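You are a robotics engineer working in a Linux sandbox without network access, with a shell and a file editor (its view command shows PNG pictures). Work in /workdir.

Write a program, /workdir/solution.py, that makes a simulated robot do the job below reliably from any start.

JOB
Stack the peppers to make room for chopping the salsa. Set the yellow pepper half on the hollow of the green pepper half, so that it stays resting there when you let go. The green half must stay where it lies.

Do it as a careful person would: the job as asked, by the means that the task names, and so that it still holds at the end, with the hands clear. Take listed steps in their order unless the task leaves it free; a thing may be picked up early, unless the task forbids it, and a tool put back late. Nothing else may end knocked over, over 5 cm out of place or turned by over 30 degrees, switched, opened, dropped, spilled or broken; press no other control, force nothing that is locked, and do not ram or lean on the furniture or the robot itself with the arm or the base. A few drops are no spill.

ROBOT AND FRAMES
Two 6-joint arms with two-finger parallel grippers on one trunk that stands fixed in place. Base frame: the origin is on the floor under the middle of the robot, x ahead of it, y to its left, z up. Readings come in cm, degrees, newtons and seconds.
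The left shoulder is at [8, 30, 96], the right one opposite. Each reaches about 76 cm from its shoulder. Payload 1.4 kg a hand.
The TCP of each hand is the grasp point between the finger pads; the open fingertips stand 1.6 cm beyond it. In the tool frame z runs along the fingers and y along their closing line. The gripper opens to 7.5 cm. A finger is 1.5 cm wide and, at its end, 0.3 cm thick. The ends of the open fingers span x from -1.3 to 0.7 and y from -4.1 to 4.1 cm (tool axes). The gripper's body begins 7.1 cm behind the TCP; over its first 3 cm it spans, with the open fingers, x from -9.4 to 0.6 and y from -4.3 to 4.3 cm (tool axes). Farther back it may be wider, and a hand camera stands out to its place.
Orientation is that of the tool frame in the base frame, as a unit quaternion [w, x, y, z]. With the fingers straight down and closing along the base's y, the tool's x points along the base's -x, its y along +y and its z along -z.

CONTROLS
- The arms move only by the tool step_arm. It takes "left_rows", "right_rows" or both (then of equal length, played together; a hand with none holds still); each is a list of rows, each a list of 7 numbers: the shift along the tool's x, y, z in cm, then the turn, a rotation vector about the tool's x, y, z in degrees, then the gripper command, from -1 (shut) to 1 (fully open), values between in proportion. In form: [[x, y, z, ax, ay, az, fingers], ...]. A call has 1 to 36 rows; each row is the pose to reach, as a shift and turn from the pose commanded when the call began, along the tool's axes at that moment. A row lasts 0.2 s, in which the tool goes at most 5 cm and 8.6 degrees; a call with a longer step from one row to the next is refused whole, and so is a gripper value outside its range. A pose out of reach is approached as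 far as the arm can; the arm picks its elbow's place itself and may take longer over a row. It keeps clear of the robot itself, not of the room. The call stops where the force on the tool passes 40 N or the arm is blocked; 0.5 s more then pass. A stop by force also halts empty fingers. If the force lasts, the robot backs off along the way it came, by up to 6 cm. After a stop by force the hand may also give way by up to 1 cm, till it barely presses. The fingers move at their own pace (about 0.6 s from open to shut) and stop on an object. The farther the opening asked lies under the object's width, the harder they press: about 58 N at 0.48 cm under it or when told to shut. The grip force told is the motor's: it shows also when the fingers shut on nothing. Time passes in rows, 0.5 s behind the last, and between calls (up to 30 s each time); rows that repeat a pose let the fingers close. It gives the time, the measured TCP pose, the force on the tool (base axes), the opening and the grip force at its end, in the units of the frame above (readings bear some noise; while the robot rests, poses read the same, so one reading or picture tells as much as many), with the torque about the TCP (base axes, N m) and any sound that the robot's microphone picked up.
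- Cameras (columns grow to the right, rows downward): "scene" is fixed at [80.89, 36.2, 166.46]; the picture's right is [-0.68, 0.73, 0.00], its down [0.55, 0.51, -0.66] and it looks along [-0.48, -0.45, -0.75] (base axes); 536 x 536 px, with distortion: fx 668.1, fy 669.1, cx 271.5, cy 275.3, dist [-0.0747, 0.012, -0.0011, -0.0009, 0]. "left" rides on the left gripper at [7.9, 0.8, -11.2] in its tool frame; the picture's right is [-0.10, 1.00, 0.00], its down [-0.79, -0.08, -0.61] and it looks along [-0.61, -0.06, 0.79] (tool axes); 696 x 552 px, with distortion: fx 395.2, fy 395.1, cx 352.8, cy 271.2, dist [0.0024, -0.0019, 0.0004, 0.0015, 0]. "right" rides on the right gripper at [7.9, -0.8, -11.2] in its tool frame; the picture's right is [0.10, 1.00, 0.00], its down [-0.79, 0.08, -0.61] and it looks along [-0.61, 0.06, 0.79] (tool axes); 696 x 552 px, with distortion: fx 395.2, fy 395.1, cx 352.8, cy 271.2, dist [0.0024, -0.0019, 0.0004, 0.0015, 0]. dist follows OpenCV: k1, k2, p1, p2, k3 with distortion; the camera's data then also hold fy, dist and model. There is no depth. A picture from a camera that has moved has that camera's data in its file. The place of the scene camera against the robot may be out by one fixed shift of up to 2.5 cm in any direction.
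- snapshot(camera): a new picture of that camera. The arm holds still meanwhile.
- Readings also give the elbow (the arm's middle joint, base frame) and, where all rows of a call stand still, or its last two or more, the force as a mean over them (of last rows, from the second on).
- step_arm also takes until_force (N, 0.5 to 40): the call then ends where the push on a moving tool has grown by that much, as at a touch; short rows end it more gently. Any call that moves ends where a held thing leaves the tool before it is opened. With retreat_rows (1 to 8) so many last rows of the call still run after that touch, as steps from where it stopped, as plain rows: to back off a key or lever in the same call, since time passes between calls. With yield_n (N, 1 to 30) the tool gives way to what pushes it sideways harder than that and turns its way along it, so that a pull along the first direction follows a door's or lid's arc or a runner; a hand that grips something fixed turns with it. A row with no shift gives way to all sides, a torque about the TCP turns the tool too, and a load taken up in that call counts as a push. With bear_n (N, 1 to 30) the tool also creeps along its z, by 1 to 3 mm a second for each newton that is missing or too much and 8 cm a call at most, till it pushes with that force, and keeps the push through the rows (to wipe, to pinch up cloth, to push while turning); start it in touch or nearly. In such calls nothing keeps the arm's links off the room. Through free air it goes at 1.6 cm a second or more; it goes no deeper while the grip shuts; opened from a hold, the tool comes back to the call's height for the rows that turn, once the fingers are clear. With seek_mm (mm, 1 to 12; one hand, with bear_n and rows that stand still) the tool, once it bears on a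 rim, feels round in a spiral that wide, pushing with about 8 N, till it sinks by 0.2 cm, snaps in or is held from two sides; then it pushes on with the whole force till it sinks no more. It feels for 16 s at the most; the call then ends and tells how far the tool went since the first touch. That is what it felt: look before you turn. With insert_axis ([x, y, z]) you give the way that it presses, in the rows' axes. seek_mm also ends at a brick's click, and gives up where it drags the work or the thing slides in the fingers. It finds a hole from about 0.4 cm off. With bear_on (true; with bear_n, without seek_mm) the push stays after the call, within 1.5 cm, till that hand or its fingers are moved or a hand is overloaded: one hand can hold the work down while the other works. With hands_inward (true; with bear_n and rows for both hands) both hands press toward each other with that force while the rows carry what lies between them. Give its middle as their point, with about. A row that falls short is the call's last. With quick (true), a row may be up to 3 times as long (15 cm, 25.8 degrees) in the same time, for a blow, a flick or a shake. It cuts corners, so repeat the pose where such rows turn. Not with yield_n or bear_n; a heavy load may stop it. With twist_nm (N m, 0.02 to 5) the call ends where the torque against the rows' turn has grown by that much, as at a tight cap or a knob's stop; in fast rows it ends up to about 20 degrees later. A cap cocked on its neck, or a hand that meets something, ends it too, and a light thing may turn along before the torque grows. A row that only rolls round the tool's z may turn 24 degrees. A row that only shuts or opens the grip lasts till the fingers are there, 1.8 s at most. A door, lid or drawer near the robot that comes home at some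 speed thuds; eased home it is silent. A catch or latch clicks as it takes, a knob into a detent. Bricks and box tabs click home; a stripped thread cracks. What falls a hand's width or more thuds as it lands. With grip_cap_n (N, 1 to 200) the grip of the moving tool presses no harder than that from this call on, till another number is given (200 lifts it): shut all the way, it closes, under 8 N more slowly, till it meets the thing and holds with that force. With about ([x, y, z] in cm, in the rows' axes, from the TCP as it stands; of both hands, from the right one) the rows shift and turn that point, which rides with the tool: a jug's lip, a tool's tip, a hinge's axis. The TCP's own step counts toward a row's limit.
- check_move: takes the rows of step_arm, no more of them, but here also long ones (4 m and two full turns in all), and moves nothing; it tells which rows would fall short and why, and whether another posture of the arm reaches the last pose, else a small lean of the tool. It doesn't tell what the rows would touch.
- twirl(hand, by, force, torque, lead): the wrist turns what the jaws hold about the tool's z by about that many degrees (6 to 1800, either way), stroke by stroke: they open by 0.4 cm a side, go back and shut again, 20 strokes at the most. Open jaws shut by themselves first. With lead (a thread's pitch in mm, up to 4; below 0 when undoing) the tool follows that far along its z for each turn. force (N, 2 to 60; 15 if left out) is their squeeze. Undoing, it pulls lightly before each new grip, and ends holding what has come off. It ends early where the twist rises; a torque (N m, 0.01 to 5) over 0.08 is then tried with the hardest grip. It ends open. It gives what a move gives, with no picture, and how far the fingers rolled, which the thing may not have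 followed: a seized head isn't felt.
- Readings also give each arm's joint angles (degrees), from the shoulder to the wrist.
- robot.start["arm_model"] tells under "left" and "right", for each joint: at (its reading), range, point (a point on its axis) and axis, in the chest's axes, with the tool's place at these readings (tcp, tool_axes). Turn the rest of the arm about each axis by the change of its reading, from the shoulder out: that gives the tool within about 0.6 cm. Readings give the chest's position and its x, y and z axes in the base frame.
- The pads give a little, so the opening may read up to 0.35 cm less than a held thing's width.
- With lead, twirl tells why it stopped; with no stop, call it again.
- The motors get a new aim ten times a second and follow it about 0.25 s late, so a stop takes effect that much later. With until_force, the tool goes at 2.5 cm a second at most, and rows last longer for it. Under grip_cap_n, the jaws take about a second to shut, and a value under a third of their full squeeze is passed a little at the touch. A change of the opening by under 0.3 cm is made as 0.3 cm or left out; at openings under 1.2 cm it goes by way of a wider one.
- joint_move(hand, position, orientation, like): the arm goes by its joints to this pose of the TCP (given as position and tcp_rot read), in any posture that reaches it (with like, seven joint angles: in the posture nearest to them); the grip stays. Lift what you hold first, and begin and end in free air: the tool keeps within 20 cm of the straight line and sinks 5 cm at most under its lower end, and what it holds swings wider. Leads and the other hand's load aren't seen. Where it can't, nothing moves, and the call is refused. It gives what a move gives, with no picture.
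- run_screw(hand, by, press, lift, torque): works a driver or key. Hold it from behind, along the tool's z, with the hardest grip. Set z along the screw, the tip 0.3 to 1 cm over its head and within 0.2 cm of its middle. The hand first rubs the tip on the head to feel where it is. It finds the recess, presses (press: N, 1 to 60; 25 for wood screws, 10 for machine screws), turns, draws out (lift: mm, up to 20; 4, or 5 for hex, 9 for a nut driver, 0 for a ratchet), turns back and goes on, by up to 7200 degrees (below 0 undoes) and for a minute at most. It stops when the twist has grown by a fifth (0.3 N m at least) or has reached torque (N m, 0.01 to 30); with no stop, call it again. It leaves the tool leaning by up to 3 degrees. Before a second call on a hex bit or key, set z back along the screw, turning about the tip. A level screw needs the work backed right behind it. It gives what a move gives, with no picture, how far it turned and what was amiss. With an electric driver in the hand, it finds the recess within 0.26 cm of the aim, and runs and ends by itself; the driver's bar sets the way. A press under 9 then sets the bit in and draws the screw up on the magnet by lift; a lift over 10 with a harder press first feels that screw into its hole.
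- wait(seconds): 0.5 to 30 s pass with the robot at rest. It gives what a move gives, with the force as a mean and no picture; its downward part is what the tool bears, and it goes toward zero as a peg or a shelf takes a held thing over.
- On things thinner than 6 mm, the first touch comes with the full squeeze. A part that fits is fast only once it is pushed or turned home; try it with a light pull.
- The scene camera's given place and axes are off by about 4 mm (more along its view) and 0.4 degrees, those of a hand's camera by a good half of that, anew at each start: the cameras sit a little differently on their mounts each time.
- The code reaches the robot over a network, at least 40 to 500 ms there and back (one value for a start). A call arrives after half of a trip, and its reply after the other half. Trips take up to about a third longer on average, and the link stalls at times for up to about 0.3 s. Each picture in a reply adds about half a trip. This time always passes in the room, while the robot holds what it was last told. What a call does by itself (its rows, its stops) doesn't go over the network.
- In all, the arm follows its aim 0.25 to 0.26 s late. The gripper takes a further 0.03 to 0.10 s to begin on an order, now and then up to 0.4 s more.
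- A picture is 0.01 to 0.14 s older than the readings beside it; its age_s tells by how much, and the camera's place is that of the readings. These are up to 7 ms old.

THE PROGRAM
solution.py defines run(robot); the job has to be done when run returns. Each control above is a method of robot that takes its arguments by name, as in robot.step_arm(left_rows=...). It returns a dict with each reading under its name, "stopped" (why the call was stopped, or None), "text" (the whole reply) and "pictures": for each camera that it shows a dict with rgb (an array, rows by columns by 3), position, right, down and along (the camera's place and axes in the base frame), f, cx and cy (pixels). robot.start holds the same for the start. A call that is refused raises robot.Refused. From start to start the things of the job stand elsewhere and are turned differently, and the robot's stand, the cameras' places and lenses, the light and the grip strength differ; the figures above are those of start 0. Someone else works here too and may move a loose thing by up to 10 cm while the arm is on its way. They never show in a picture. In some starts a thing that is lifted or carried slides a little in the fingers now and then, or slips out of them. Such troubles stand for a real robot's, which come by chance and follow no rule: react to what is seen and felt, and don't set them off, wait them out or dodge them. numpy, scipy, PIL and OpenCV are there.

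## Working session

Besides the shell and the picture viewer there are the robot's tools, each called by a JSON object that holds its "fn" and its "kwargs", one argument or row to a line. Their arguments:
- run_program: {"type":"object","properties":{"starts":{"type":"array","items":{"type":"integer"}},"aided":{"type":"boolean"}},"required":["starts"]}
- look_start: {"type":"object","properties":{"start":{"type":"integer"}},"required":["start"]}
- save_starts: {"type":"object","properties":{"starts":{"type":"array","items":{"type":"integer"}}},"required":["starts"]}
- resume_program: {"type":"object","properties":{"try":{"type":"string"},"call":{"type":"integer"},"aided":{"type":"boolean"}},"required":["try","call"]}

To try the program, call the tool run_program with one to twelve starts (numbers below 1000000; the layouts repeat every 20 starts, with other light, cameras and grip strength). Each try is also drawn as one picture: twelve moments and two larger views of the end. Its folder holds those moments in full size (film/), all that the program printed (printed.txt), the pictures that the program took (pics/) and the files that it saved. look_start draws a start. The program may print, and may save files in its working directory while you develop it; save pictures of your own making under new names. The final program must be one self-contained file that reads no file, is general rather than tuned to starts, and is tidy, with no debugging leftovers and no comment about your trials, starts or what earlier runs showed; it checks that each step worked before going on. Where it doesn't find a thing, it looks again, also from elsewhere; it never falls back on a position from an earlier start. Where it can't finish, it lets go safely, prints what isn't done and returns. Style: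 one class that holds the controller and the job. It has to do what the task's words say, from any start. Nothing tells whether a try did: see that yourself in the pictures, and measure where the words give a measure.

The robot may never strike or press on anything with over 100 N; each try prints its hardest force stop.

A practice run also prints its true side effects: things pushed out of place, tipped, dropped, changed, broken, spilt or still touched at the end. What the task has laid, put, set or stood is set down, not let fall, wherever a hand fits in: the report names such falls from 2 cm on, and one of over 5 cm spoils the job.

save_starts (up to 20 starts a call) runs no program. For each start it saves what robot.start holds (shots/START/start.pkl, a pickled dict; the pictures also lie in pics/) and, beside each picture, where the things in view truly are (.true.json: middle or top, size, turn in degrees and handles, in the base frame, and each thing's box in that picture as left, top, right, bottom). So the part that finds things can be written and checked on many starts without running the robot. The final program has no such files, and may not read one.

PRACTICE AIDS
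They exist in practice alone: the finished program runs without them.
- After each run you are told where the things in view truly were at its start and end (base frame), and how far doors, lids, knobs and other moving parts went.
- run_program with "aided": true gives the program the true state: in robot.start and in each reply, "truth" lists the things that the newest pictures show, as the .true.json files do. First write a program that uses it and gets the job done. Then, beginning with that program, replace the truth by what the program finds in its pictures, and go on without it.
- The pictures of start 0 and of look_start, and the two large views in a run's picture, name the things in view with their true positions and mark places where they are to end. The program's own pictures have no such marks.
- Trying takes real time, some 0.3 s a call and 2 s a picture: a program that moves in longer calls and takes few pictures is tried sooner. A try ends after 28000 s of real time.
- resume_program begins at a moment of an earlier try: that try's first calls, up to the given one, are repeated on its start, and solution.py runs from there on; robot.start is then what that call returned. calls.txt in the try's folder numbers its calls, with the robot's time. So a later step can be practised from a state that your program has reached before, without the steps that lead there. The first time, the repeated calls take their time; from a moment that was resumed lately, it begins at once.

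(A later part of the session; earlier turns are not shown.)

```bash
cd /workdir && cat runs/047_start1901/log.txt | cut -c1-220 | head -150; cat runs/047_start1901/printed.txt; ls runs/047_start1901 | head -60
```

```text
[1|5.1]   mv l 20 tool [ 19.83  53.67 101.96] lag [-0.16 -0.34 -0.05] gap 7.52 0.2 F [-1.1, -2.7, -2.0] 
[2|9.3]   mv r 17 tool [ 19.87 -53.88 102.17] lag [-0.12  0.11  0.16] gap 7.52 0.0 F [1.0, 1.5, 0.8] 
[3|9.3] search green True ['s'] mid [46.74 -3.64 91.8 ] yaw -68 tilt 0 iou [0.92] | TRUE [45.3, -3.7, 91.8] -73.0 0
[3|9.3] search yellow True ['s'] mid [55.37 23.9  91.5 ] yaw 11 tilt 0 iou [0.88] | TRUE [53.6, 23.0, 91.5] 10.0 0
[3|9.3] PLAN left stack ypr [-84.1  -34.61   9.74] slack 2.7 
[5|20.9]   mv l 35 tool [ 54.12  27.29 100.  ] lag [-0.04  0.31  0.31] gap 7.52 0.0 F [-5.5, -0.7, -2.4] 
[6|20.9]   look left 999 fix [1.58 0.91 0.27] [ 1.64 -0.2   0.01] mount [  7.99   1.1  -10.57]
[6|20.9] search yellow True ['l', 's'] mid [55.18 23.79 91.5 ] yaw 8 tilt 0 iou [0.95 0.9 ] | TRUE [53.6, 23.0, 91.5] 10.0 0
[6|20.9] track yellow True ['l'] mid [55.12 23.74 91.5 ] yaw 10 tilt 0 iou [0.95] | TRUE [53.6, 23.0, 91.5] 10.0 0
[6|20.9] PLAN left stack ypr [-85.07 -29.68   9.22] slack 3.2 
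[7|26.2]   mv l 8 tool [55.11 23.91 95.28] lag [ 0.02  0.1  -0.58] gap 7.52 0.0 F [9.2, 1.7, 1.8] 
[8|27.5]   mv l 2 tool [54.98 24.22 95.86] lag [-0.06  0.2  -0.88] gap 7.52 0.0 F [10.3, 0.8, 2.7] 
[9|27.5]   look left 999 fix [1.58 0.85 0.25] [ 1.8  -0.47 -0.06] mount [  7.99   1.1  -10.57]
[9|27.5] track yellow True ['l'] mid [55.09 23.74 91.5 ] yaw 9 tilt 0 iou [0.95] | TRUE [53.6, 23.0, 91.5] 10.0 0
[10|30.4]   mv l 5 tool [55.14 23.99 93.12] lag [ 0.06  0.07 -0.43] gap 7.52 0.1 F [4.9, 0.5, 1.3] 
[11|31.5]   mv l 1 tool [54.96 24.03 92.69] lag [-0.01 -0.02 -0.4 ] gap 7.52 0.1 F [4.9, 0.2, 1.2] 
[12|31.5]   look left 999 fix [1.52 0.82 0.11] [ 1.73 -0.31 -0.13] mount [  7.99   1.1  -10.57]
[12|31.5] track yellow True ['l'] mid [55.09 23.77 91.5 ] yaw 9 tilt 0 iou [0.95] | TRUE [53.6, 23.0, 91.5] 10.0 0
[13|35.2]   mv l 4 tool [54.93 24.   92.56] lag [ 0.02 -0.02 -0.39] gap 6.24 7.2 F [2.2, 0.8, 0.7] 
[14|35.2]   look left 999 fix [1.55 0.82 0.11] [ 1.74 -0.33 -0.12] mount [  7.99   1.1  -10.57]
[14|35.2] track yellow True ['l'] mid [54.85 23.73 91.55] yaw 11 tilt 0 iou [0.98] | TRUE [53.3, 22.9, 91.5] 10.0 0
[15|38.4]   mv l 6 tool [54.73 23.97 96.82] lag [-0.21 -0.05 -0.58] gap 6.24 7.7 F [-3.7, 0.1, -3.6] 
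[16|38.4]   look left 999 fix [1.55 0.86 0.18] [ 1.76 -0.46 -0.1 ] mount [  7.99   1.1  -10.57]
[16|38.4] track yellow True ['l'] mid [54.64 23.75 95.91] yaw 14 tilt 2 iou [0.97] | TRUE [53.1, 22.9, 95.8] 10.0 0
[17|44.2]   mv l 19 tool [48.88  4.48 96.74] lag [-0.39  0.15 -0.24] gap 6.24 7.1 F [-5.4, 3.1, -3.0] 
[18|45.5]   mv l 2 tool [49.05  4.34 97.87] lag [-0.22  0.01 -0.15] gap 6.24 7.3 F [-7.9, 4.0, -4.3] 
[19|45.5]   look left 999 fix [1.44 0.51 0.17] [ 1.91 -1.08  0.14] mount [  7.99   1.1  -10.57]
[19|45.5] track yellow True ['l'] mid [48.9   3.75 96.82] yaw 23 tilt 4 iou [0.96] | TRUE [47.5, 3.4, 96.7] 21.0 4
[20|49.2]   mv l 9 tool [47.  -3.2 97.7] lag [-0.14  0.18 -0.14] gap 6.24 6.5 F [-5.6, 5.7, -2.5] 
[21|49.2]   look left 999 fix [1.43 0.34 0.07] [ 1.96 -1.43  0.38] mount [  7.99   1.1  -10.57]
>>> A step failed: the yellow half is not seen to sit well in the fingers.
[22|51.8]   mv l 3 tool [47.   -3.38 99.29] lag [-0.13  0.17  0.05] gap 6.24 6.9 F [-6.2, 5.0, -3.5] 
[24|58.7]   mv l 26 tool [55.04 24.15 97.06] lag [-0.13  0.12  0.02] gap 6.24 6.9 F [-8.3, 0.0, -3.8] 
[25|58.7]   look left 999 fix [1.56 0.61 0.21] [ 1.76 -0.39 -0.26] mount [  7.99   1.1  -10.57]
[26|61.9]   mv l 6 tool [55.37 24.13 92.81] lag [ 0.05  0.22 -0.06] gap 6.24 6.9 F [7.0, 0.1, 3.8] 
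[27|64.6]   mv l 4 tool [55.36 24.24 92.8 ] lag [ 0.04  0.33 -0.07] gap 7.52 0.0 F [-0.5, 0.1, 0.5] 
[28|66.3]   mv l 4 tool [55.06 24.15 94.98] lag [-0.18 -0.01 -0.82] gap 7.52 0.1 F [-2.8, 0.3, -3.2] 
[29|68.2]   mv l 5 tool [ 54.06  26.44 101.12] lag [-0.03 -0.09  0.02] gap 7.52 0.0 F [-7.6, -1.5, -2.6] 
[30|68.2]   look left 999 fix [1.58 0.66 0.31] [ 1.64 -0.28 -0.41] mount [  7.99   1.1  -10.57]
[32|78.5]   mv l 37 tool [ 21.69  54.54 102.34] lag [ 0.12 -0.13  0.02] gap 7.52 0.1 F [0.7, -0.3, -0.2] 
[33|78.5] track green True ['s'] mid [46.73 -3.82 91.8 ] yaw -66 tilt 0 iou [0.91] | TRUE [45.3, -3.7, 91.8] -73.0 0
[33|78.5] search yellow True ['s'] mid [55.42 24.42 91.5 ] yaw 12 tilt 0 iou [0.9] | TRUE [53.7, 23.7, 91.5] 5.0 0
[33|78.5] PLAN left stack ypr [-82.73 -29.68   9.22] slack 3.2 
[35|89.7]   mv l 35 tool [ 54.13  27.42 100.14] lag [-0.1   0.3   0.19] gap 7.52 0.1 F [-5.9, -0.2, -2.5] 
[36|89.7]   look left 999 fix [1.52 0.93 0.31] [ 1.67 -0.26  0.02] mount [  7.99   1.1  -10.57]
[36|89.7] search yellow True ['l', 's'] mid [55.32 24.43 91.5 ] yaw 5 tilt 0 iou [0.95 0.88] | TRUE [53.7, 23.7, 91.5] 5.0 0
[36|89.7] track yellow True ['l'] mid [55.3  24.44 91.5 ] yaw 3 tilt 0 iou [0.95] | TRUE [53.7, 23.7, 91.5] 5.0 0
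[36|89.7] PLAN left stack ypr [-85.87 -29.68   9.22] slack 3.0 
[37|94.5]   mv l 7 tool [55.25 24.71 96.34] lag [-0.08  0.2   0.36] gap 7.52 0.1 F [-10.1, 0.0, -2.6] 
[38|94.5]   look left 999 fix [1.55 0.89 0.05] [ 1.59 -0.26 -0.05] mount [  7.99   1.1  -10.57]
[38|94.5] track yellow True ['l'] mid [55.25 24.41 91.5 ] yaw 3 tilt 0 iou [0.96] | TRUE [53.7, 23.7, 91.5] 5.0 0
[39|97.5]   mv l 5 tool [55.31 24.68 92.67] lag [0.05 0.09 0.36] gap 7.52 0.0 F [1.2, -0.4, 1.4] 
[40|97.5]   look left 999 fix [1.54 0.9  0.15] [ 1.58 -0.42 -0.17] mount [  7.99   1.1  -10.57]
[40|97.5] track yellow True ['l'] mid [55.27 24.5  91.5 ] yaw 3 tilt 0 iou [0.95] | TRUE [53.7, 23.7, 91.5] 5.0 0
[41|101.3]   mv l 4 tool [55.4  24.65 92.6 ] lag [0.15 0.05 0.19] gap 6.32 10.4 F [3.1, 0.0, 3.2] 
[42|101.3]   look left 999 fix [1.54 0.88 0.12] [ 1.52 -0.43 -0.06] mount [  7.99   1.1  -10.57]
[42|101.3] track yellow True ['l'] mid [55.37 24.47 91.53] yaw 4 tilt 0 iou [0.97] | TRUE [53.8, 23.7, 91.5] 5.0 1
[43|104.4]   mv l 6 tool [55.06 24.46 96.55] lag [-0.19 -0.12 -0.3 ] gap 6.28 8.7 F [-4.4, -0.1, -2.5] 
[44|105.5]   mv l 1 tool [55.39 24.52 97.44] lag [-0.2  -0.23  0.11] gap 6.28 8.8 F [-7.1, -0.5, -3.9] 
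[45|106.6]   mv l 1 tool [55.43 24.59 96.94] lag [-0.17 -0.27  0.01] gap 6.28 8.7 F [1.9, 0.5, 2.6] 
[46|106.6]   look left 999 fix [1.54 0.77 0.19] [ 1.7  -0.29 -0.05] mount [  7.99   1.1  -10.57]
[46|106.6] track yellow True ['l'] mid [55.36 24.33 96.03] yaw 6 tilt 2 iou [0.97] | TRUE [53.8, 23.5, 95.9] 7.0 1
[47|112.8]   mv l 20 tool [50.2   7.   96.51] lag [0. 0. 0.] gap 3.32 0.0 F [-3.5, 1.8, -2.5] 
>>> A step failed: the left arm stopped short: stopped in row 16 (left hand): the held thing left the tool; the commanded pose is now the measured one.
[48|114.9]   mv l 4 tool [50.2   7.   96.52] lag [0.   0.   0.01] gap 7.52 0.1 F [0.8, -0.2, 0.3] 
[49|116.6]   mv l 4 tool [50.06  7.21 99.37] lag [-0.02 -0.02 -0.07] gap 7.52 0.1 F [-0.9, 0.3, 0.1] 
[50|118.5]   mv l 5 tool [ 48.99   9.26 103.95] lag [ 0.03 -0.06 -0.81] gap 7.52 0.1 F [-4.3, 0.6, -5.3] 
[51|118.5]   look left 999 fix [1.39 0.33 0.28] [ 1.97 -0.92 -0.06] mount [  7.99   1.1  -10.57]
[53|128.1]   mv l 34 tool [ 21.22  54.17 102.04] lag [-0.16 -0.17 -0.25] gap 7.52 0.0 F [-1.9, -2.2, -1.2] 
[54|128.1] track green True ['s'] mid [46.71 -3.75 91.8 ] yaw -67 tilt 0 iou [0.9] | TRUE [45.3, -3.7, 91.8] -73.0 0
[54|128.1] search yellow True ['s'] mid [51.25  8.45 91.5 ] yaw 162 tilt 0 iou [0.87] | TRUE [49.9, 8.2, 91.5] -13.0 0
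[54|128.1] PLAN left stack ypr [-106.57  -29.68    9.22] slack 2.5 
[56|140.2]   mv l 41 tool [ 51.33  11.72 100.25] lag [0.08 0.32 0.3 ] gap 7.52 0.0 F [-6.6, 1.0, -4.4] 
[57|140.2]   look left 999 fix [1.61 0.62 0.11] [ 1.75 -0.99  0.04] mount [  7.99   1.1  -10.57]
[57|140.2] search yellow True ['l', 's'] mid [51.43  8.67 91.5 ] yaw -15 tilt 0 iou [0.94 0.84] | TRUE [49.9, 8.2, 91.5] -13.0 0
[57|140.2] track yellow True ['l'] mid [51.39  8.7  91.5 ] yaw -11 tilt 0 iou [0.95] | TRUE [49.9, 8.2, 91.5] -13.0 0
[57|140.2] PLAN left stack ypr [-105.83  -29.68    9.22] slack 2.5 
[58|144.8]   mv l 7 tool [51.47  9.07 96.51] lag [0.09 0.31 0.64] gap 7.52 0.1 F [0.5, 0.5, 2.0] 
[59|144.8]   look left 999 fix [1.64 0.57 0.04] [ 1.64 -1.06  0.05] mount [  7.99   1.1  -10.57]
[59|144.8] track yellow True ['l'] mid [51.35  8.67 91.5 ] yaw -11 tilt 0 iou [0.95] | TRUE [49.9, 8.2, 91.5] -13.0 0
[60|148.0]   mv l 6 tool [51.44  8.73 92.43] lag [ 0.12 -0.01  0.4 ] gap 7.52 0.0 F [3.6, 0.3, 2.7] 
[61|148.0]   look left 999 fix [ 1.59  0.64 -0.  ] [ 1.66 -1.03  0.02] mount [  7.99   1.1  -10.57]
[61|148.0] track yellow True ['l'] mid [51.37  8.73 91.5 ] yaw -11 tilt 0 iou [0.95] | TRUE [49.9, 8.2, 91.5] -13.0 0
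[62|151.5]   mv l 4 tool [51.34  8.84 92.35] lag [0.07 0.03 0.36] gap 6.28 9.1 F [5.4, -0.4, 3.6] 
[63|151.5]   look left 999 fix [ 1.61  0.62 -0.05] [ 1.66 -1.    0.08] mount [  7.99   1.1  -10.57]
[63|151.5] track yellow True ['l'] mid [51.2   8.74 91.5 ] yaw -12 tilt 1 iou [0.96] | TRUE [49.7, 8.2, 91.5] -13.0 0
[64|154.6]   mv l 6 tool [51.22  8.82 96.58] lag [-0.07  0.03  0.14] gap 6.16 8.2 F [-10.0, 3.2, -5.2] 
[65|154.6]   look left 999 fix [1.64 0.56 0.03] [ 1.7  -1.03 -0.08] mount [  7.99   1.1  -10.57]
[65|154.6] track yellow True ['l'] mid [51.11  8.7  95.91] yaw -10 tilt 2 iou [0.96] | TRUE [49.5, 8.1, 95.8] -9.0 1
[66|158.2]   mv l 8 tool [49.48  4.21 95.92] lag [-0.15  0.21 -0.83] gap 6.16 8.2 F [0.8, -0.3, -0.9] 
[67|159.7]   mv l 3 tool [49.44  4.05 97.62] lag [-0.19  0.05 -0.76] gap 6.16 8.1 F [-0.7, 1.3, -3.1] 
[68|159.7]   look left 999 fix [1.44 0.53 0.06] [ 2.05 -1.18  0.34] mount [  7.99   1.1  -10.57]
[68|159.7] track yellow True ['l'] mid [49.12  3.9  96.93] yaw 20 tilt 3 iou [0.97] | TRUE [47.8, 3.3, 96.7] 21.0 1
[69|163.5]   mv l 9 tool [47.14 -3.49 97.56] lag [-0.05  0.12  0.04] gap 6.16 8.5 F [-4.1, 4.6, -3.0] 
[70|163.5]   look left 999 fix [1.4  0.36 0.03] [ 2.06 -1.42  0.31] mount [  7.99   1.1  -10.57]
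[70|163.5] track yellow True ['l'] mid [47.   -3.77 96.76] yaw 20 tilt 2 iou [0.98] | TRUE [45.7, -4.2, 96.6] 20.0 1
[70|163.5] track green True ['l'] mid [46.68 -3.53 91.8 ] yaw -72 tilt 0 iou [0.97] | TRUE [45.3, -3.7, 91.8] -73.0 0
[71|166.1]   mv l 3 tool [47.35 -3.74 95.89] lag [ 0.17 -0.18  0.21] gap 6.16 8.5 F [5.5, -3.3, 2.5] 
[72|168.8]   mv l 4 tool [47.41 -3.87 95.89] lag [ 0.23 -0.31  0.21] gap 7.48 0.0 F [-0.5, 0.1, 0.4] 
[73|170.5]   mv l 4 tool [47.02 -3.27 98.79] lag [-0.04  0.06  0.19] gap 7.48 0.0 F [-8.4, 6.2, -4.0] 
[74|172.3]   mv l 5 tool [ 46.2   -1.27 102.97] lag [ 0.2  -0.03 -0.97] gap 7.48 0.0 F [-1.3, -0.2, -3.7] 
[75|172.3]   look left 999 fix [1.3  0.07 0.1 ] [ 2.13 -1.45  0.01] mount [  7.99   1.1  -10.57]
[77|181.8]   mv l 33 tool [ 21.14  53.78 101.96] lag [-0.15 -0.3  -0.15] gap 7.48 0.2 F [-1.3, -3.0, -2.9] 
[78|181.8] track green True ['l', 's'] mid [46.53 -3.91 91.8 ] yaw -69 tilt 0 iou [0.96 0.96] | TRUE [45.0, -4.0, 91.8] -76.0 0
[78|181.8] track yellow True ['l', 's'] mid [46.97 -4.28 94.57] yaw 16 tilt 12 iou [0.95 0.89] | TRUE [45.6, -4.4, 94.7] 17.0 8
>>> The yellow half rests on the hollow of the green half.
INJECT 4
  blind at foot [46.98 -3.47 95.16] hollow [47.12 -3.65 93.1 ]
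A step failed: the yellow half is not seen to sit well in the fingers.
  lets go at foot [55.27 23.88 90.27]
A step failed: the left arm stopped short: stopped in row 16 (left hand): the held thing left the tool; the commanded pose is now the measured one.
The yellow half rests on the hollow of the green half.
calls.txt
film
film.png
log.pkl
log.txt
pics
printed.txt
solution.py
v003.jpg
v006.jpg
v009.jpg
v012.jpg
v014.jpg
v016.jpg
v019.jpg
v033.jpg
v036.jpg
v038.jpg
v040.jpg
v042.jpg
v046.jpg
v054.jpg
v057.jpg
v059.jpg
v061.jpg
v063.jpg
v065.jpg
v068.jpg
v070.jpg
v078.jpg
```

```bash
cd /workdir && grep -l "left the tool" runs/*/printed.txt; cat dev/gstat.py | head -50; cat dev/summ.py; grep -h "PLAN" runs/038_start507/log.txt | head
```

```text
runs/021_start23/printed.txt
runs/027_start223/printed.txt
runs/027_start243/printed.txt
runs/038_start507/printed.txt
runs/047_start1901/printed.txt
import re,glob,sys
rows=[]
for f in sorted(glob.glob('runs/0[2-9]*/log.txt')):
    L=open(f).read().splitlines(); last=None
    for i,l in enumerate(L):
        m=re.search(r'PLAN (\w+) (\w+) ypr \[([^\]]*)\] slack (\S+)',l)
        if m: last=(m.group(1),m.group(2),[float(x) for x in m.group(3).split()],float(m.group(4)))
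        if last and last[1]!='draw' and re.search(r'mv . 4 .* gap (\S+) (\S+)',l):
            g,fo=map(float,re.search(r'gap (\S+) (\S+)',l).groups())
            if 5<g<7.2 and fo>5:
                rest=' '.join(x for x in L[i:i+25] if x.startswith('>>>') and 'rests' not in x)
                rows.append((f.split('/')[1],*last,g,rest[:110])); last=None
for r in rows:
    if abs(r[3][2])>1 or r[4]<1.3 or r[-1]: print(r)
print(len(rows))
import re,glob,sys
for f in sorted(glob.glob(f'runs/{sys.argv[1]}_*/log.txt')):
    L=open(f).read()
    plans=re.findall(r'PLAN (\w)\w+ (\w+) ypr \[\s*(\S+)\s+(\S+)\s+(\S+)\s*\] slack (\S+)',L)
    print(f.split('/')[1][4:],' '.join(f"{h}{k[:2]}({float(y):.0f},{-float(p):.0f}{',s' if abs(float(r))>2 else ''}|{s})" for h,k,y,p,r,s in plans),'| noreg',len(re.findall(r'look \w+ 0 ',L)),'| False',len(re.findall(r'(track|search) \w+ (False|none)',L)))
[3|9.2] PLAN left stack ypr [-107.15  -39.53   10.4 ] slack 1.8 
[6|22.2] PLAN left stack ypr [-110.09  -39.53   10.4 ] slack 2.4 
[19|51.8] PLAN right stack ypr [ 68.25 -30.     0.  ] slack 1.7 
[22|62.0] PLAN right stack ypr [ 69.86 -30.     0.  ] slack 1.7 
```

```bash
cd /workdir && for n in 036 037 038 039 040 041 042 045; do python dev/summ.py $n 2>/dev/null | grep ",s|" | cut -c1-170; done; cat runs/038_start507/log.txt | cut -c1-200 | head -40
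```

```text
start507 lst(-107,40,s|1.8) lst(-110,40,s|2.4) rst(68,30|1.7) rst(70,30|1.7) | noreg 0 | False 0
start512 rdr(-27,-0,s|2.1) rdr(-22,-0,s|1.6) rst(-1,30|1.0) rst(-8,30,s|1.4) | noreg 0 | False 0
start543 ldr(85,-0,s|2.1) ldr(83,0,s|2.1) rst(28,45|1.8) rst(26,45|1.2) rst(26,45|1.1) | noreg 0 | False 0
start547 lst(-108,40,s|1.9) lst(-109,40,s|2.4) | noreg 0 | False 0
start581 lst(25,30|4.8) lst(-89,30,s|2.6) lst(-88,30,s|2.9) | noreg 0 | False 0
start598 rdr(127,-0,s|1.5) rdr(128,-0,s|1.1) rst(37,35|1.4) rst(36,35|1.4) | noreg 0 | False 0
start620 rdr(-32,-0,s|2.5) rst(99,44,s|0.8) rst(97,44,s|1.0) lsh(-74,30|2.1) lsh(-79,30|2.8) rst(23,25|2.4) rst(24,25|2.2) | noreg 0 | False 0
start647 lst(-108,40,s|1.9) lst(-108,40,s|2.6) | noreg 0 | False 0
start507 rdr(-52,-0,s|2.6) rdr(-57,-0,s|2.7) rst(68,25|2.7) rst(73,25|2.7) | noreg 0 | False 0
start567 rdr(-56,-0,s|2.5) rdr(-54,0,s|2.8) rst(63,25|2.8) rst(65,25|2.9) | noreg 0 | False 0
start607 rdr(-59,-0,s|3.2) rdr(-56,0,s|2.8) rst(60,25|2.9) rst(60,25|2.9) | noreg 0 | False 0
start620 rdr(-32,-0,s|2.5) rdr(-33,-0,s|3.4) rst(94,30|3.1) rst(94,25|2.6) | noreg 0 | False 0
start623 ldr(86,0,s|1.9) ldr(83,-0,s|2.1) rst(26,45|1.3) rst(27,45|1.2) | noreg 0 | False 0
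start632 rdr(-22,0,s|1.7) rdr(-23,0,s|1.8) rdr(-25,0,s|2.0) rst(9,30|1.9) rst(5,30|1.5) | noreg 0 | False 0
start1701 lst(-78,40|2.8) lst(-86,30,s|3.0) | noreg 0 | False 0
start1703 ldr(86,0,s|1.7) ldr(82,0,s|2.3) rst(24,45|2.2) rst(22,45|2.1) | noreg 0 | False 0
start1707 lst(-99,40,s|2.8) lst(-109,40,s|2.4) | noreg 0 | False 0
start1712 rdr(-24,0,s|1.7) rdr(-24,-0,s|1.8) rst(17,30|1.5) rst(14,30|1.3) | noreg 0 | False 0
start1718 rdr(131,-0,s|1.8) rdr(134,0,s|1.5) rst(27,35|1.6) rst(30,40|2.5) | noreg 0 | False 0
start1800 rdr(-33,-0,s|2.7) rdr(-33,-0,s|3.4) rst(98,30|2.9) rst(96,30|2.9) | noreg 0 | False 0
start1803 ldr(84,0,s|2.4) ldr(83,-0,s|2.2) rst(19,45|1.7) rst(18,45|2.0) rst(20,45|2.1) rst(17,45|2.0) | noreg 0 | False 0
start1807 lst(-107,44,s|2.3) lst(-109,40,s|2.5) lst(-110,40,s|2.4) lst(-90,40|2.3) lst(-93,45|2.5) | noreg 0 | False 0
start1812 rdr(-46,-0,s|2.8) rdr(-47,0,s|4.5) rst(4,30|2.8) rst(4,30|2.7) | noreg 0 | False 1
start1817 lst(-25,40|4.9) lst(-20,45|4.8) ldr(33,-0,s|3.1) ldr(26,0,s|2.6) lst(-38,45|5.3) lst(-29,45|5.2) | noreg 0 | False 0
start1819 lst(-27,45|5.9) lst(-32,40|5.6) ldr(-142,-0,s|3.4) ldr(-145,-0,s|3.3) lst(-39,40|5.8) lst(-42,40|5.9) | noreg 0 | False 0
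[1|5.0]   mv l 20 tool [ 19.81  53.65 101.85] lag [-0.19 -0.34 -0.14] gap 7.51 0.1 F [-0.1, -3.6, -2.9] 
[2|9.2]   mv r 17 tool [ 19.89 -53.7  101.87] lag [-0.11  0.31 -0.12] gap 7.51 0.1 F [-1.6, 3.9, -2.8] 
[3|9.2] search green True ['s'] mid [49.77 -9.6  91.8 ] yaw 12 tilt 0 iou [0.95]
[3|9.2] search yellow True ['s'] mid [51.75  5.06 91.5 ] yaw 164 tilt 0 iou [0.95]
[3|9.2] PLAN left stack ypr [-107.15  -39.53   10.4 ] slack 1.8 
[5|22.2]   mv l 41 tool [52.    9.08 99.55] lag [0.12 0.38 0.16] gap 7.51 0.1 F [0.0, 0.5, 0.8] 
[6|22.2]   look left 999 fix [ 1.07 -1.13 -0.24] [-0.08  1.95 -0.85] mount [  7.8    0.63 -10.89]
[6|22.2] search yellow True ['l', 's'] mid [51.8   5.09 91.5 ] yaw 157 tilt 0 iou [0.96 0.95]
[6|22.2] track yellow True ['l'] mid [51.81  5.1  91.5 ] yaw 161 tilt 0 iou [0.97]
[6|22.2] PLAN left stack ypr [-110.09  -39.53   10.4 ] slack 2.4 
[7|27.0]   mv l 7 tool [51.93  5.35 94.76] lag [ 0.15  0.25 -0.68] gap 7.51 0.1 F [0.2, 0.7, -1.0] 
[8|28.2]   mv l 2 tool [51.83  5.36 95.68] lag [ 0.07  0.14 -0.6 ] gap 7.51 0.1 F [0.9, -0.7, -0.8] 
[9|28.2]   look left 999 fix [ 1.07 -1.09 -0.37] [ 0.14  1.91 -0.9 ] mount [  7.8    0.63 -10.89]
[9|28.2] track yellow True ['l'] mid [51.8   5.16 91.5 ] yaw 161 tilt 0 iou [0.97]
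[10|30.8]   mv l 4 tool [51.77  5.34 92.63] lag [-0.05 -0.06 -0.57] gap 7.51 0.1 F [1.9, 0.7, 0.6] 
[11|30.8]   look left 999 fix [ 1.09 -1.04 -0.42] [ 0.11  1.98 -0.98] mount [  7.8    0.63 -10.89]
[11|30.8] track yellow True ['l'] mid [51.8   5.22 91.5 ] yaw 160 tilt 0 iou [0.98]
[12|34.2]   mv l 4 tool [51.83  5.41 92.59] lag [-0.01 -0.04 -0.56] gap 6.33 9.9 F [5.3, -1.4, 1.1] 
[13|34.2]   look left 999 fix [ 1.07 -1.08 -0.43] [ 0.14  2.01 -0.84] mount [  7.8    0.63 -10.89]
[13|34.2] track yellow True ['l'] mid [51.7   5.2  91.48] yaw 158 tilt 0 iou [0.97]
[14|38.1]   mv l 7 tool [51.8   5.47 97.88] lag [0. 0. 0.] gap 4.77 0.1 F [-5.2, 1.7, -2.8] 
>>> A step failed: the left arm stopped short: stopped in row 7 (left hand): the held thing left the tool; the commanded pose is now the measured one.
[15|40.3]   mv l 4 tool [51.83  5.5  97.89] lag [0.03 0.03 0.01] gap 7.47 0.0 F [3.4, -1.3, 1.9] 
[16|42.0]   mv l 4 tool [ 51.74   5.74 101.05] lag [-0.06 -0.06  0.29] gap 7.47 0.1 F [-1.2, 0.2, -1.4] 
[18|51.8]   mv l 41 tool [ 21.08  52.75 101.37] lag [ 0.01 -0.16 -0.19] gap 7.47 0.1 F [-0.4, -2.0, -2.5] 
[19|51.8] track green True ['s'] mid [49.75 -9.61 91.8 ] yaw 14 tilt 0 iou [0.95]
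[19|51.8] search yellow True ['s'] mid [48.85  1.57 91.5 ] yaw 158 tilt 0 iou [0.96]
[19|51.8] PLAN right stack ypr [ 68.25 -30.     0.  ] slack 1.7 
[21|62.0]   mv r 32 tool [ 47.93  -1.27 100.27] lag [ 0.15 -0.16  0.47] gap 7.51 0.0 F [-11.3, -8.1, -5.9] 
[22|62.0]   look right 999 fix [ 1.26 -1.98  0.08] [-1.79 -1.7   2.8 ] mount [  7.89  -0.5  -11.01]
[22|62.0] search yellow True ['r', 's'] mid [48.86  1.61 91.5 ] yaw 157 tilt 0 iou [0.96 0.95]
[22|62.0] track yellow True ['r'] mid [48.84  1.65 91.5 ] yaw 160 tilt 0 iou [0.97]
[22|62.0] PLAN right stack ypr [ 69.86 -30.     0.  ] slack 1.7 
[23|67.1]   mv r 9 tool [48.86  1.28 95.72] lag [ 0.3  -0.16  0.73] gap 7.51 0.0 F [1.7, 1.2, 2.7] 
[24|68.1]   mv r 1 tool [48.75  1.32 95.46] lag [ 0.35 -0.13  0.72] gap 7.51 0.1 F [3.3, 1.6, 1.3] 
[25|68.1]   look right 999 fix [ 1.24 -1.97 -0.08] [-1.76 -1.78  2.74] mount [  7.89  -0.5  -11.01]
[25|68.1] track yellow True ['r'] mid [48.85  1.62 91.5 ] yaw 160 tilt 0 iou [0.97]
[26|70.6]   mv r 4 tool [48.44  1.3  91.92] lag [ 0.07 -0.1   0.17] gap 7.47 0.0 F [6.7, 3.2, 4.1] 
[27|71.6]   mv r 1 tool [48.61  1.38 91.94] lag [-0.03  0.02 -0.35] gap 7.51 0.1 F [10.7, 5.6, 1.6] 
[28|72.6]   mv r 1 tool [48.63  1.3  92.1 ] lag [-0.12  0.06 -0.72] gap 7.51 0.0 F [-2.1, -1.2, -1.7] 
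```

```bash
cd /workdir && ls dev shots && cat dev/replay.py && cat dev/dbg.py
```

```text
dev:
base.py
bg.txt
build.py
by.txt
c_green.png
c_yellow.png
col.py
crop.py
dbg.py
e1.py
e2.py
e3.py
e4.py
err.py
f_green.png
f_yellow.png
gstat.py
inject.py
jumps.py
kin.py
m0.png
m1.png
main.py
main_v021.py
main_v024.py
main_v026.py
main_v028.py
main_v038.py
main_v040.py
main_v044.py
main_v1.py
mk.sh
mki.sh
mkset.py
model_green.pkl
model_yellow.pkl
mont.py
moved.py
ncc.py
o.png
ortho.py
r.png
reg.py
rel.py
replay.py
rib.pkl
s.png
seg.py
set
sheet.py
sol_e3.py
summ.py
t_app.py
t_app2.py
t_cal.py
t_cap.py
t_empty.py
t_fing.py
t_fing2.py
t_free.py
t_g2.py
t_green.py
t_joint.py
t_m2.py
t_mask.py
t_mount.py
t_ncc.py
t_plan.py
t_reach.py
t_reg.py
t_rib.py
t_rib2.py
t_room.py
t_scene.py
t_search.py
t_show.py
t_size.py
t_slack.py
t_starts.py
tr.py
v_green.png
v_yellow.png
views.py
views8.pkl
vis.py
x.py

shots:
0
1
10
11
12
13
14
15
16
17
18
19
2
3
4
5
500
501
502
503
504
505
506
507
508
509
510
511
512
513
514
515
516
517
518
519
520
521
522
523
524
525
526
527
528
529
530
531
532
533
534
535
536
537
538
539
540
541
542
543
544
545
546
547
548
549
550
551
552
553
554
555
556
557
558
559
560
561
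562
563
564
565
566
567
568
569
570
571
572
573
574
575
576
577
578
579
580
581
582
583
584
585
586
587
588
589
590
591
592
593
594
595
596
597
598
599
6
600
601
602
603
604
605
606
607
608
609
610
611
612
613
614
615
616
617
618
619
620
621
622
623
624
625
626
627
628
629
630
631
632
633
634
635
636
637
638
639
640
641
642
643
644
645
646
647
648
649
650
651
652
653
654
655
656
657
658
659
7
8
9
import pickle,sys,importlib.util,numpy as np
np.set_printoptions(precision=2,suppress=True,linewidth=200)
def load(path):
    sp=importlib.util.spec_from_file_location('m',path); m=importlib.util.module_from_spec(sp); sp.loader.exec_module(m); return m
class Done(Exception): pass
class Rep:
    class Refused(Exception): pass
    def __init__(s,d,stop=None): s.start,s.log=pickle.load(open(d+'/log.pkl','rb')); s.n=0; s.stop=stop or len(s.log)
    def __getattr__(s,name):
        def call(**k):
            if s.n>=s.stop or s.log[s.n][0]!=name: raise Done(s.n)
            s.n+=1; return s.log[s.n-1][2]
        return call
if __name__=='__main__':
    m=load('dev/main.py'); 
    class D(m.PepperStacker):
        def sl(s,hand,tools,up=3):
            read=s.as_read(hand,tools)
            return np.array([s.slack(hand,read),s.slack(hand,s.raised(read,up))+1,s.slack(hand,s.raised(read,3,5))+.2])
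        def plan(s,r):
            p=super().plan(r); g=m.pose(s.hollow(),np.arange(0,360,10))@p[2]; a=s.sl(p[0],g); i=a.min(0).argmax()
            print(s.robot.n,'plan',p[:2],'finish slack',a[:,i],'fix',m.place(s.sighted[p[0]][1])-m.place(s.sighted[p[0]][0]),m.rotvec(s.sighted[p[0]][1]@np.linalg.inv(s.sighted[p[0]][0]))); return p
        def carry(s):
            a=s.sl(s.hand,s.holding_at(s.hollow(),np.arange(-180,180,10))); i=a.min(0).argmax()
            print(s.robot.n,'carry slack',a[:,i],'fix',m.place(s.sighted[s.hand][1])-m.place(s.sighted[s.hand][0]),m.angles(s.tool(s.hand)@m.FINGERS_DOWN)); super().carry()
    for d in sys.argv[1:]:
        print(d)
        try: D(Rep(d)).run()
        except Done as e: print('done',e)

import pickle, time as _time
np.set_printoptions(precision=2, suppress=True, linewidth=200)
LOG = open('log.txt', 'w')
_print = print
def print(*a, **k):
    _print(*a, **k)
    if 'file' not in k: _print('>>>', *a, file=LOG, flush=True)
class Spy:
    def __init__(s, robot): s.r = robot; s.start = robot.start; s.Refused = robot.Refused; s.truth = {}; s.log = []; s.n = 0
    def __getattr__(s, name):
        def call(**k):
            rep = getattr(s.r, name)(**k); s.n += 1; s.log.append((name, k, rep))
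            if 'pictures' in rep and rep['pictures']: s.truth = {t['name'].split()[0]: t for t in rep.get('truth', []) if 'pepper half' in t['name']}
            return rep
        return call
class Dbg(PepperStacker):
    pic = 0
    def P(s, *a): print(f"[{s.robot.n}|{s.state['time_s']}]", *a, file=LOG, flush=True)
    def play(s, hand, path, **o):
        try: super().play(hand, path, **o)
        finally:
            r = s.reading(hand)
            if VERBOSE: s.P('  mv', hand[0], len(path), 'tool', place(s.tool(hand)), 'lag', place(r) - place(s.sent[hand]), 'gap', s.state[hand + '_finger_gap'], s.state[hand + '_gripper_force'], 'F', s.state[hand + '_ft_force'], [v for k, v in s.state.items() if 'sound' in k or 'heard' in k] or '')
    def look(s, c):
        v = super().look(c); v['cam'] = c
        if c in HANDS:
            a, b = s.sighted[c]
            if VERBOSE or v.get('landmarks', 0) < 80: s.P('  look', c, v.get('landmarks'), 'fix', place(b) - place(a), rotvec(b @ inv(a)), 'mount', place(s.mount[c]))
        return v
    def register(s, view, centre):
        ok = super().register(view, centre); view['landmarks'] = 999 * ok; return ok
    def show(s, tag, views, name, ok):
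        f = s.halves.get(name); t = s.robot.truth.get(name)
        if f is None: s.P(tag, name, 'none'); return
        s.P(tag, name, ok, [v['cam'][0] for v in views], 'mid', apply(f, (1.5 if name == 'yellow' else 1.8) * UP), 'yaw', round(angles(f)[0]), 'tilt', round(tilt(f)), 'iou', np.array([s.match([v], name, f) for v in views]), *(['| TRUE', t['centre'], t.get('yaw'), t.get('tilt')] if t else []))
        for v in views:
            im = v.setdefault('draw', v['rgb'].copy())
            cv2.drawContours(im, cv2.findContours(np.uint8(v['hidden']), 0, 1)[0], -1, (255, 0, 0))
            uv = s.project(v, apply(f, s.skins[name])); cv2.drawContours(im, cv2.findContours(np.uint8(s.silhouette(v, name, f)), 0, 1)[0], -1, (255, 0, 255))
            cv2.polylines(im, [np.int32(uv[-1])], True, (0, 255, 255))
            cv2.imwrite(f"v{v.setdefault('n', s.robot.n):03d}.jpg", im[..., ::-1])
    def track(s, views, name, *a):
        ok = super().track(views, name, *a)
        if name in s.halves: s.show('track', views, name, ok)
        return ok
    def search(s, views, name, spread):
        ok = super().search(views, name, spread); s.show('search', views, name, ok); return ok
    def plan(s, r):
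        m = super().plan(r); T = s.halves['yellow'] @ m[2]
        s.P('PLAN', m[0], m[1], 'ypr', angles(T @ FINGERS_DOWN), 'slack', round(float(s.slack(m[0], s.as_read(m[0], T))), 1), '' if m[3] is None else (place(m[3]), round(angles(m[3])[0])))
        return m
def run(robot):
    spy = Spy(robot)
    try: Dbg(spy).run()
    except Exception as e: print('CRASH', repr(e), __import__('traceback').format_exc()[-500:] if not isinstance(e, RuntimeError) else '')
    finally: pickle.dump((robot.start, spy.log), open('log.pkl', 'wb'))
```

```bash
cd /workdir && cat dev/t_plan.py; nproc; python dev/gstat.py | cut -c1-200
```

```text
import pickle,glob,sys
from multiprocessing import Pool
exec(open('dev/main.py').read()); cv2.setNumThreads(1)
np.set_printoptions(precision=1,suppress=True)
class R:
    def __init__(s,st): s.start=st
def one(d):
    st,log=pickle.load(open(d+'/log.pkl','rb')); J=PepperStacker(R(st))
    p=[rep['pictures']['scene'] for n,k,rep in log if n=='snapshot' and k['camera']=='scene'][0]
    J.map=J.segment(J.view_of(p))
    if not all([J.search([J.map],n,LYING) for n in ('green','yellow')]): return d,'not found',None
    J.find_bare_counter(); m=J.plan(0); Y=J.halves['yellow']; T=Y@m[2]
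    tips=J.room(apply(Y,np.array([[-4,0,0],[4,0,0]])),True)
    c=[58,0]; G=np.stack(np.broadcast_arrays(c[0]+np.arange(-33,33,.3)[:,None],c[1]+np.arange(-39,39,.3),90),-1); r=J.room(G,False); px=J.project(J.map,G).astype(np.float32)
    im=cv2.remap(J.map['rgb'],px[...,0],px[...,1],1); im[r==0]=im[r==0]*.5+[0,0,100]; im=im[::-1,::-1,::-1].copy(); cv2.putText(im,d[9:],(2,14),0,.5,(0,255,255),1)
    return d,f"{int(d.split('start')[1])%20} {m[0]} {m[1]} {angles(T@FINGERS_DOWN)} tips {tips}",im
with Pool(2) as p: res=p.map(one,sys.argv[1:])
for d,t,_ in res: print(d[5:],t)
ims=[r[2] for r in res if r[2] is not None]
while len(ims)%6: ims.append(ims[0]*0)
cv2.imwrite('dev/o.png',np.vstack([np.hstack(ims[i:i+6]) for i in range(0,len(ims),6)]))
2
('020_start20', 'right', 'stack', [94.19, -44.45, -11.24], 1.2, 6.51, '')
('020_start25', 'left', 'stack', [37.48, -35.0, -0.0], 6.1, 6.3, '>>> A step failed: the left arm stopped short: out of reach.')
('020_start32', 'left', 'stack', [7.97, -40.0, 0.0], 0.9, 6.33, '>>> A step failed: the left arm cannot reach that far.')
('020_start32', 'left', 'stack', [9.28, -42.7, -3.34], 2.0, 6.29, '')
('022_start121', 'left', 'stack', [-86.51, -29.68, 9.22], 2.9, 6.24, '')
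('024_start124', 'left', 'stack', [-17.74, -30.0, -0.0], 4.7, 6.24, '>>> A step failed: injected slip.')
('024_start126', 'left', 'stack', [-2.34, -45.0, 0.0], 3.7, 6.3, '>>> A step failed: injected slip.')
('024_start127', 'left', 'stack', [-112.7, -39.53, 10.4], 2.2, 6.27, '')
('024_start131', 'right', 'stack', [64.71, -25.0, 0.0], 2.6, 6.21, '>>> A step failed: injected slip.')
('024_start133', 'left', 'stack', [-56.91, -40.0, 0.0], 3.6, 6.3, '>>> A step failed: injected slip.')
('024_start135', 'right', 'stack', [86.38, -30.0, 0.0], 2.0, 6.27, '>>> A step failed: injected slip.')
('024_start137', 'left', 'stack', [-21.3, -45.0, 0.0], 4.8, 6.23, '>>> A step failed: injected slip. >>> A step failed: the yellow half has moved.')
('024_start139', 'left', 'stack', [-29.61, -40.0, 0.0], 5.6, 6.25, '>>> A step failed: injected slip.')
('024_start139', 'left', 'stack', [-18.26, -37.35, -19.61], 3.6, 6.18, '')
('025_start124', 'left', 'stack', [-18.68, -30.0, -0.0], 4.7, 6.21, '>>> A step failed: injected slip.')
('025_start133', 'left', 'stack', [-56.01, -40.0, 0.0], 3.7, 6.33, '>>> A step failed: injected slip.')
('025_start137', 'left', 'stack', [-18.9, -45.0, 0.0], 4.8, 6.29, '>>> A step failed: injected slip.')
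('025_start137', 'right', 'stack', [-26.33, -34.61, 9.74], 2.0, 6.24, '')
('025_start139', 'left', 'stack', [-31.12, -40.0, -0.0], 5.6, 6.22, '>>> A step failed: injected slip.')
('025_start141', 'left', 'stack', [-85.39, -29.68, 9.22], 3.0, 6.29, '>>> A step failed: injected slip.')
('025_start142', 'left', 'stack', [-30.82, -45.0, -0.0], 4.4, 6.29, '>>> A step failed: injected slip.')
('025_start145', 'left', 'stack', [31.26, -40.0, 0.0], 6.0, 6.32, '>>> A step failed: injected slip.')
('025_start147', 'right', 'stack', [76.91, -25.0, 0.0], 4.2, 6.26, '>>> A step failed: injected slip.')
('025_start148', 'right', 'stack', [90.87, -30.0, -0.0], 2.3, 6.4, '>>> A step failed: injected slip.')
('025_start151', 'right', 'stack', [65.6, -25.0, 0.0], 2.6, 6.21, '>>> A step failed: injected slip.')
('025_start155', 'left', 'stack', [-93.6, -30.0, 0.0], 5.7, 6.29, '>>> A step failed: injected slip.')
('025_start156', 'right', 'stack', [21.34, -35.0, 0.0], 1.4, 6.3, '>>> A step failed: injected slip.')
('026_start40000', 'right', 'stack', [97.18, -44.45, -11.24], 0.9, 6.41, '')
('026_start5007', 'left', 'stack', [-108.54, -39.53, 10.4], 2.5, 6.28, '')
('027_start200', 'right', 'stack', [96.76, -44.45, -11.24], 0.9, 6.31, '')
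('028_start221', 'left', 'stack', [-86.13, -29.68, 9.22], 3.1, 6.21, '')
('028_start283', 'right', 'stack', [26.29, -40.0, 0.0], 1.2, 6.33, '')
('029_start161', 'left', 'stack', [-89.19, -29.68, 9.22], 2.9, 6.24, '')
('029_start166', 'left', 'stack', [-1.79, -35.0, 0.0], 5.0, 6.29, ">>> A step failed: the green half is out of this hand's reach.")
('038_start507', 'left', 'stack', [-110.09, -39.53, 10.4], 2.4, 6.33, '>>> A step failed: the left arm stopped short: stopped in row 7 (left hand): the held thing left the tool; the')
('038_start512', 'right', 'stack', [-7.67, -29.68, 9.22], 1.4, 6.29, '')
('038_start543', 'right', 'stack', [25.86, -45.0, 0.0], 1.1, 6.29, '')
('038_start547', 'left', 'stack', [-109.2, -39.53, 10.4], 2.4, 6.3, '')
('038_start574', 'left', 'stack', [-61.13, -45.0, 0.0], 5.9, 6.4, ">>> A step failed: the green half is out of this hand's reach.")
('038_start574', 'left', 'stack', [-62.01, -45.0, 0.0], 5.8, 6.29, ">>> A step failed: the green half is out of this hand's reach.")
('038_start574', 'left', 'stack', [-61.01, -45.0, 0.0], 5.8, 6.27, ">>> A step failed: the green half is out of this hand's reach.")
('038_start581', 'left', 'stack', [-87.96, -29.68, 9.22], 2.9, 6.25, '')
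('038_start647', 'left', 'stack', [-107.81, -39.53, 10.4], 2.6, 6.29, '')
('039_start623', 'right', 'stack', [27.47, -45.0, 0.0], 1.2, 6.3, '')
('040_start1701', 'left', 'stack', [-85.95, -29.68, 9.22], 3.0, 6.21, '')
('041_start1707', 'left', 'stack', [-109.22, -39.53, 10.4], 2.4, 6.29, '')
('042_start1802', 'left', 'stack', [-28.85, -35.0, 0.0], 2.4, 6.31, ">>> A step failed: the green half is out of this hand's reach.")
('042_start1803', 'right', 'stack', [17.67, -45.0, -0.0], 2.0, 6.34, '>>> A step failed: injected slip.')
('042_start1806', 'left', 'stack', [-3.0, -45.0, 0.0], 3.7, 6.3, '>>> A step failed: injected slip.')
('042_start1807', 'left', 'stack', [-109.84, -39.53, 10.4], 2.4, 6.3, '>>> A step failed: injected slip.')
('042_start1808', 'left', 'stack', [-84.93, -35.0, 0.0], 5.4, 6.29, '>>> A step failed: injected slip.')
('042_start1811', 'right', 'stack', [66.58, -25.0, 0.0], 2.6, 6.28, '>>> A step failed: injected slip.')
('042_start1813', 'left', 'stack', [-57.05, -35.0, 0.0], 2.8, 6.25, ">>> A step failed: the green half is out of this hand's reach.")
('042_start1814', 'left', 'shift', [-55.83, -25.0, 0.0], 2.6, 6.2, '>>> A step failed: injected slip.')
('042_start1817', 'left', 'stack', [-20.43, -45.0, 0.0], 4.8, 6.24, '>>> A step failed: injected slip.')
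('042_start1819', 'left', 'stack', [-32.3, -40.0, 0.0], 5.6, 6.25, '>>> A step failed: injected slip.')
('047_start1901', 'left', 'stack', [-85.07, -29.68, 9.22], 3.2, 6.24, '>>> A step failed: the yellow half is not seen to sit well in the fingers.')
('047_start1901', 'left', 'stack', [-85.87, -29.68, 9.22], 3.0, 6.32, '>>> A step failed: the left arm stopped short: stopped in row 16 (left hand): the held thing left the tool; th')
('047_start1901', 'left', 'stack', [-105.83, -29.68, 9.22], 2.5, 6.28, '')
('047_start1904', 'left', 'stack', [-17.74, -35.0, 0.0], 5.6, 6.41, '>>> A step failed: the yellow half is not seen to sit well in the fingers.')
('047_start1905', 'left', 'stack', [35.76, -40.0, 0.0], 5.7, 6.28, '>>> A step failed: the yellow half is not seen to sit well in the fingers.')
('047_start1907', 'left', 'stack', [-109.27, -39.53, 10.4], 2.6, 6.36, '>>> A step failed: the yellow half is not seen to sit well in the fingers.')
('047_start1907', 'left', 'stack', [-109.55, -39.53, 10.4], 2.5, 6.29, '')
('047_start1908', 'left', 'stack', [-83.36, -35.0, 0.0], 5.5, 6.27, '>>> A step failed: the yellow half is not seen to sit well in the fingers.')
('047_start1910', 'right', 'stack', [15.7, -40.0, -0.0], 2.1, 6.23, '>>> A step failed: the yellow half is not seen to sit well in the fingers.')
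('047_start1913', 'left', 'stack', [-54.62, -40.0, -0.0], 3.7, 6.26, '>>> A step failed: the yellow half is not seen to sit well in the fingers.')
('047_start1917', 'left', 'stack', [-15.21, -45.0, 0.0], 4.8, 6.28, '>>> A step failed: the yellow half is not seen to sit well in the fingers.')
('047_start1919', 'left', 'stack', [-29.88, -40.0, 0.0], 5.6, 6.27, '>>> A step failed: the yellow half is not seen to sit well in the fingers.')
231
```

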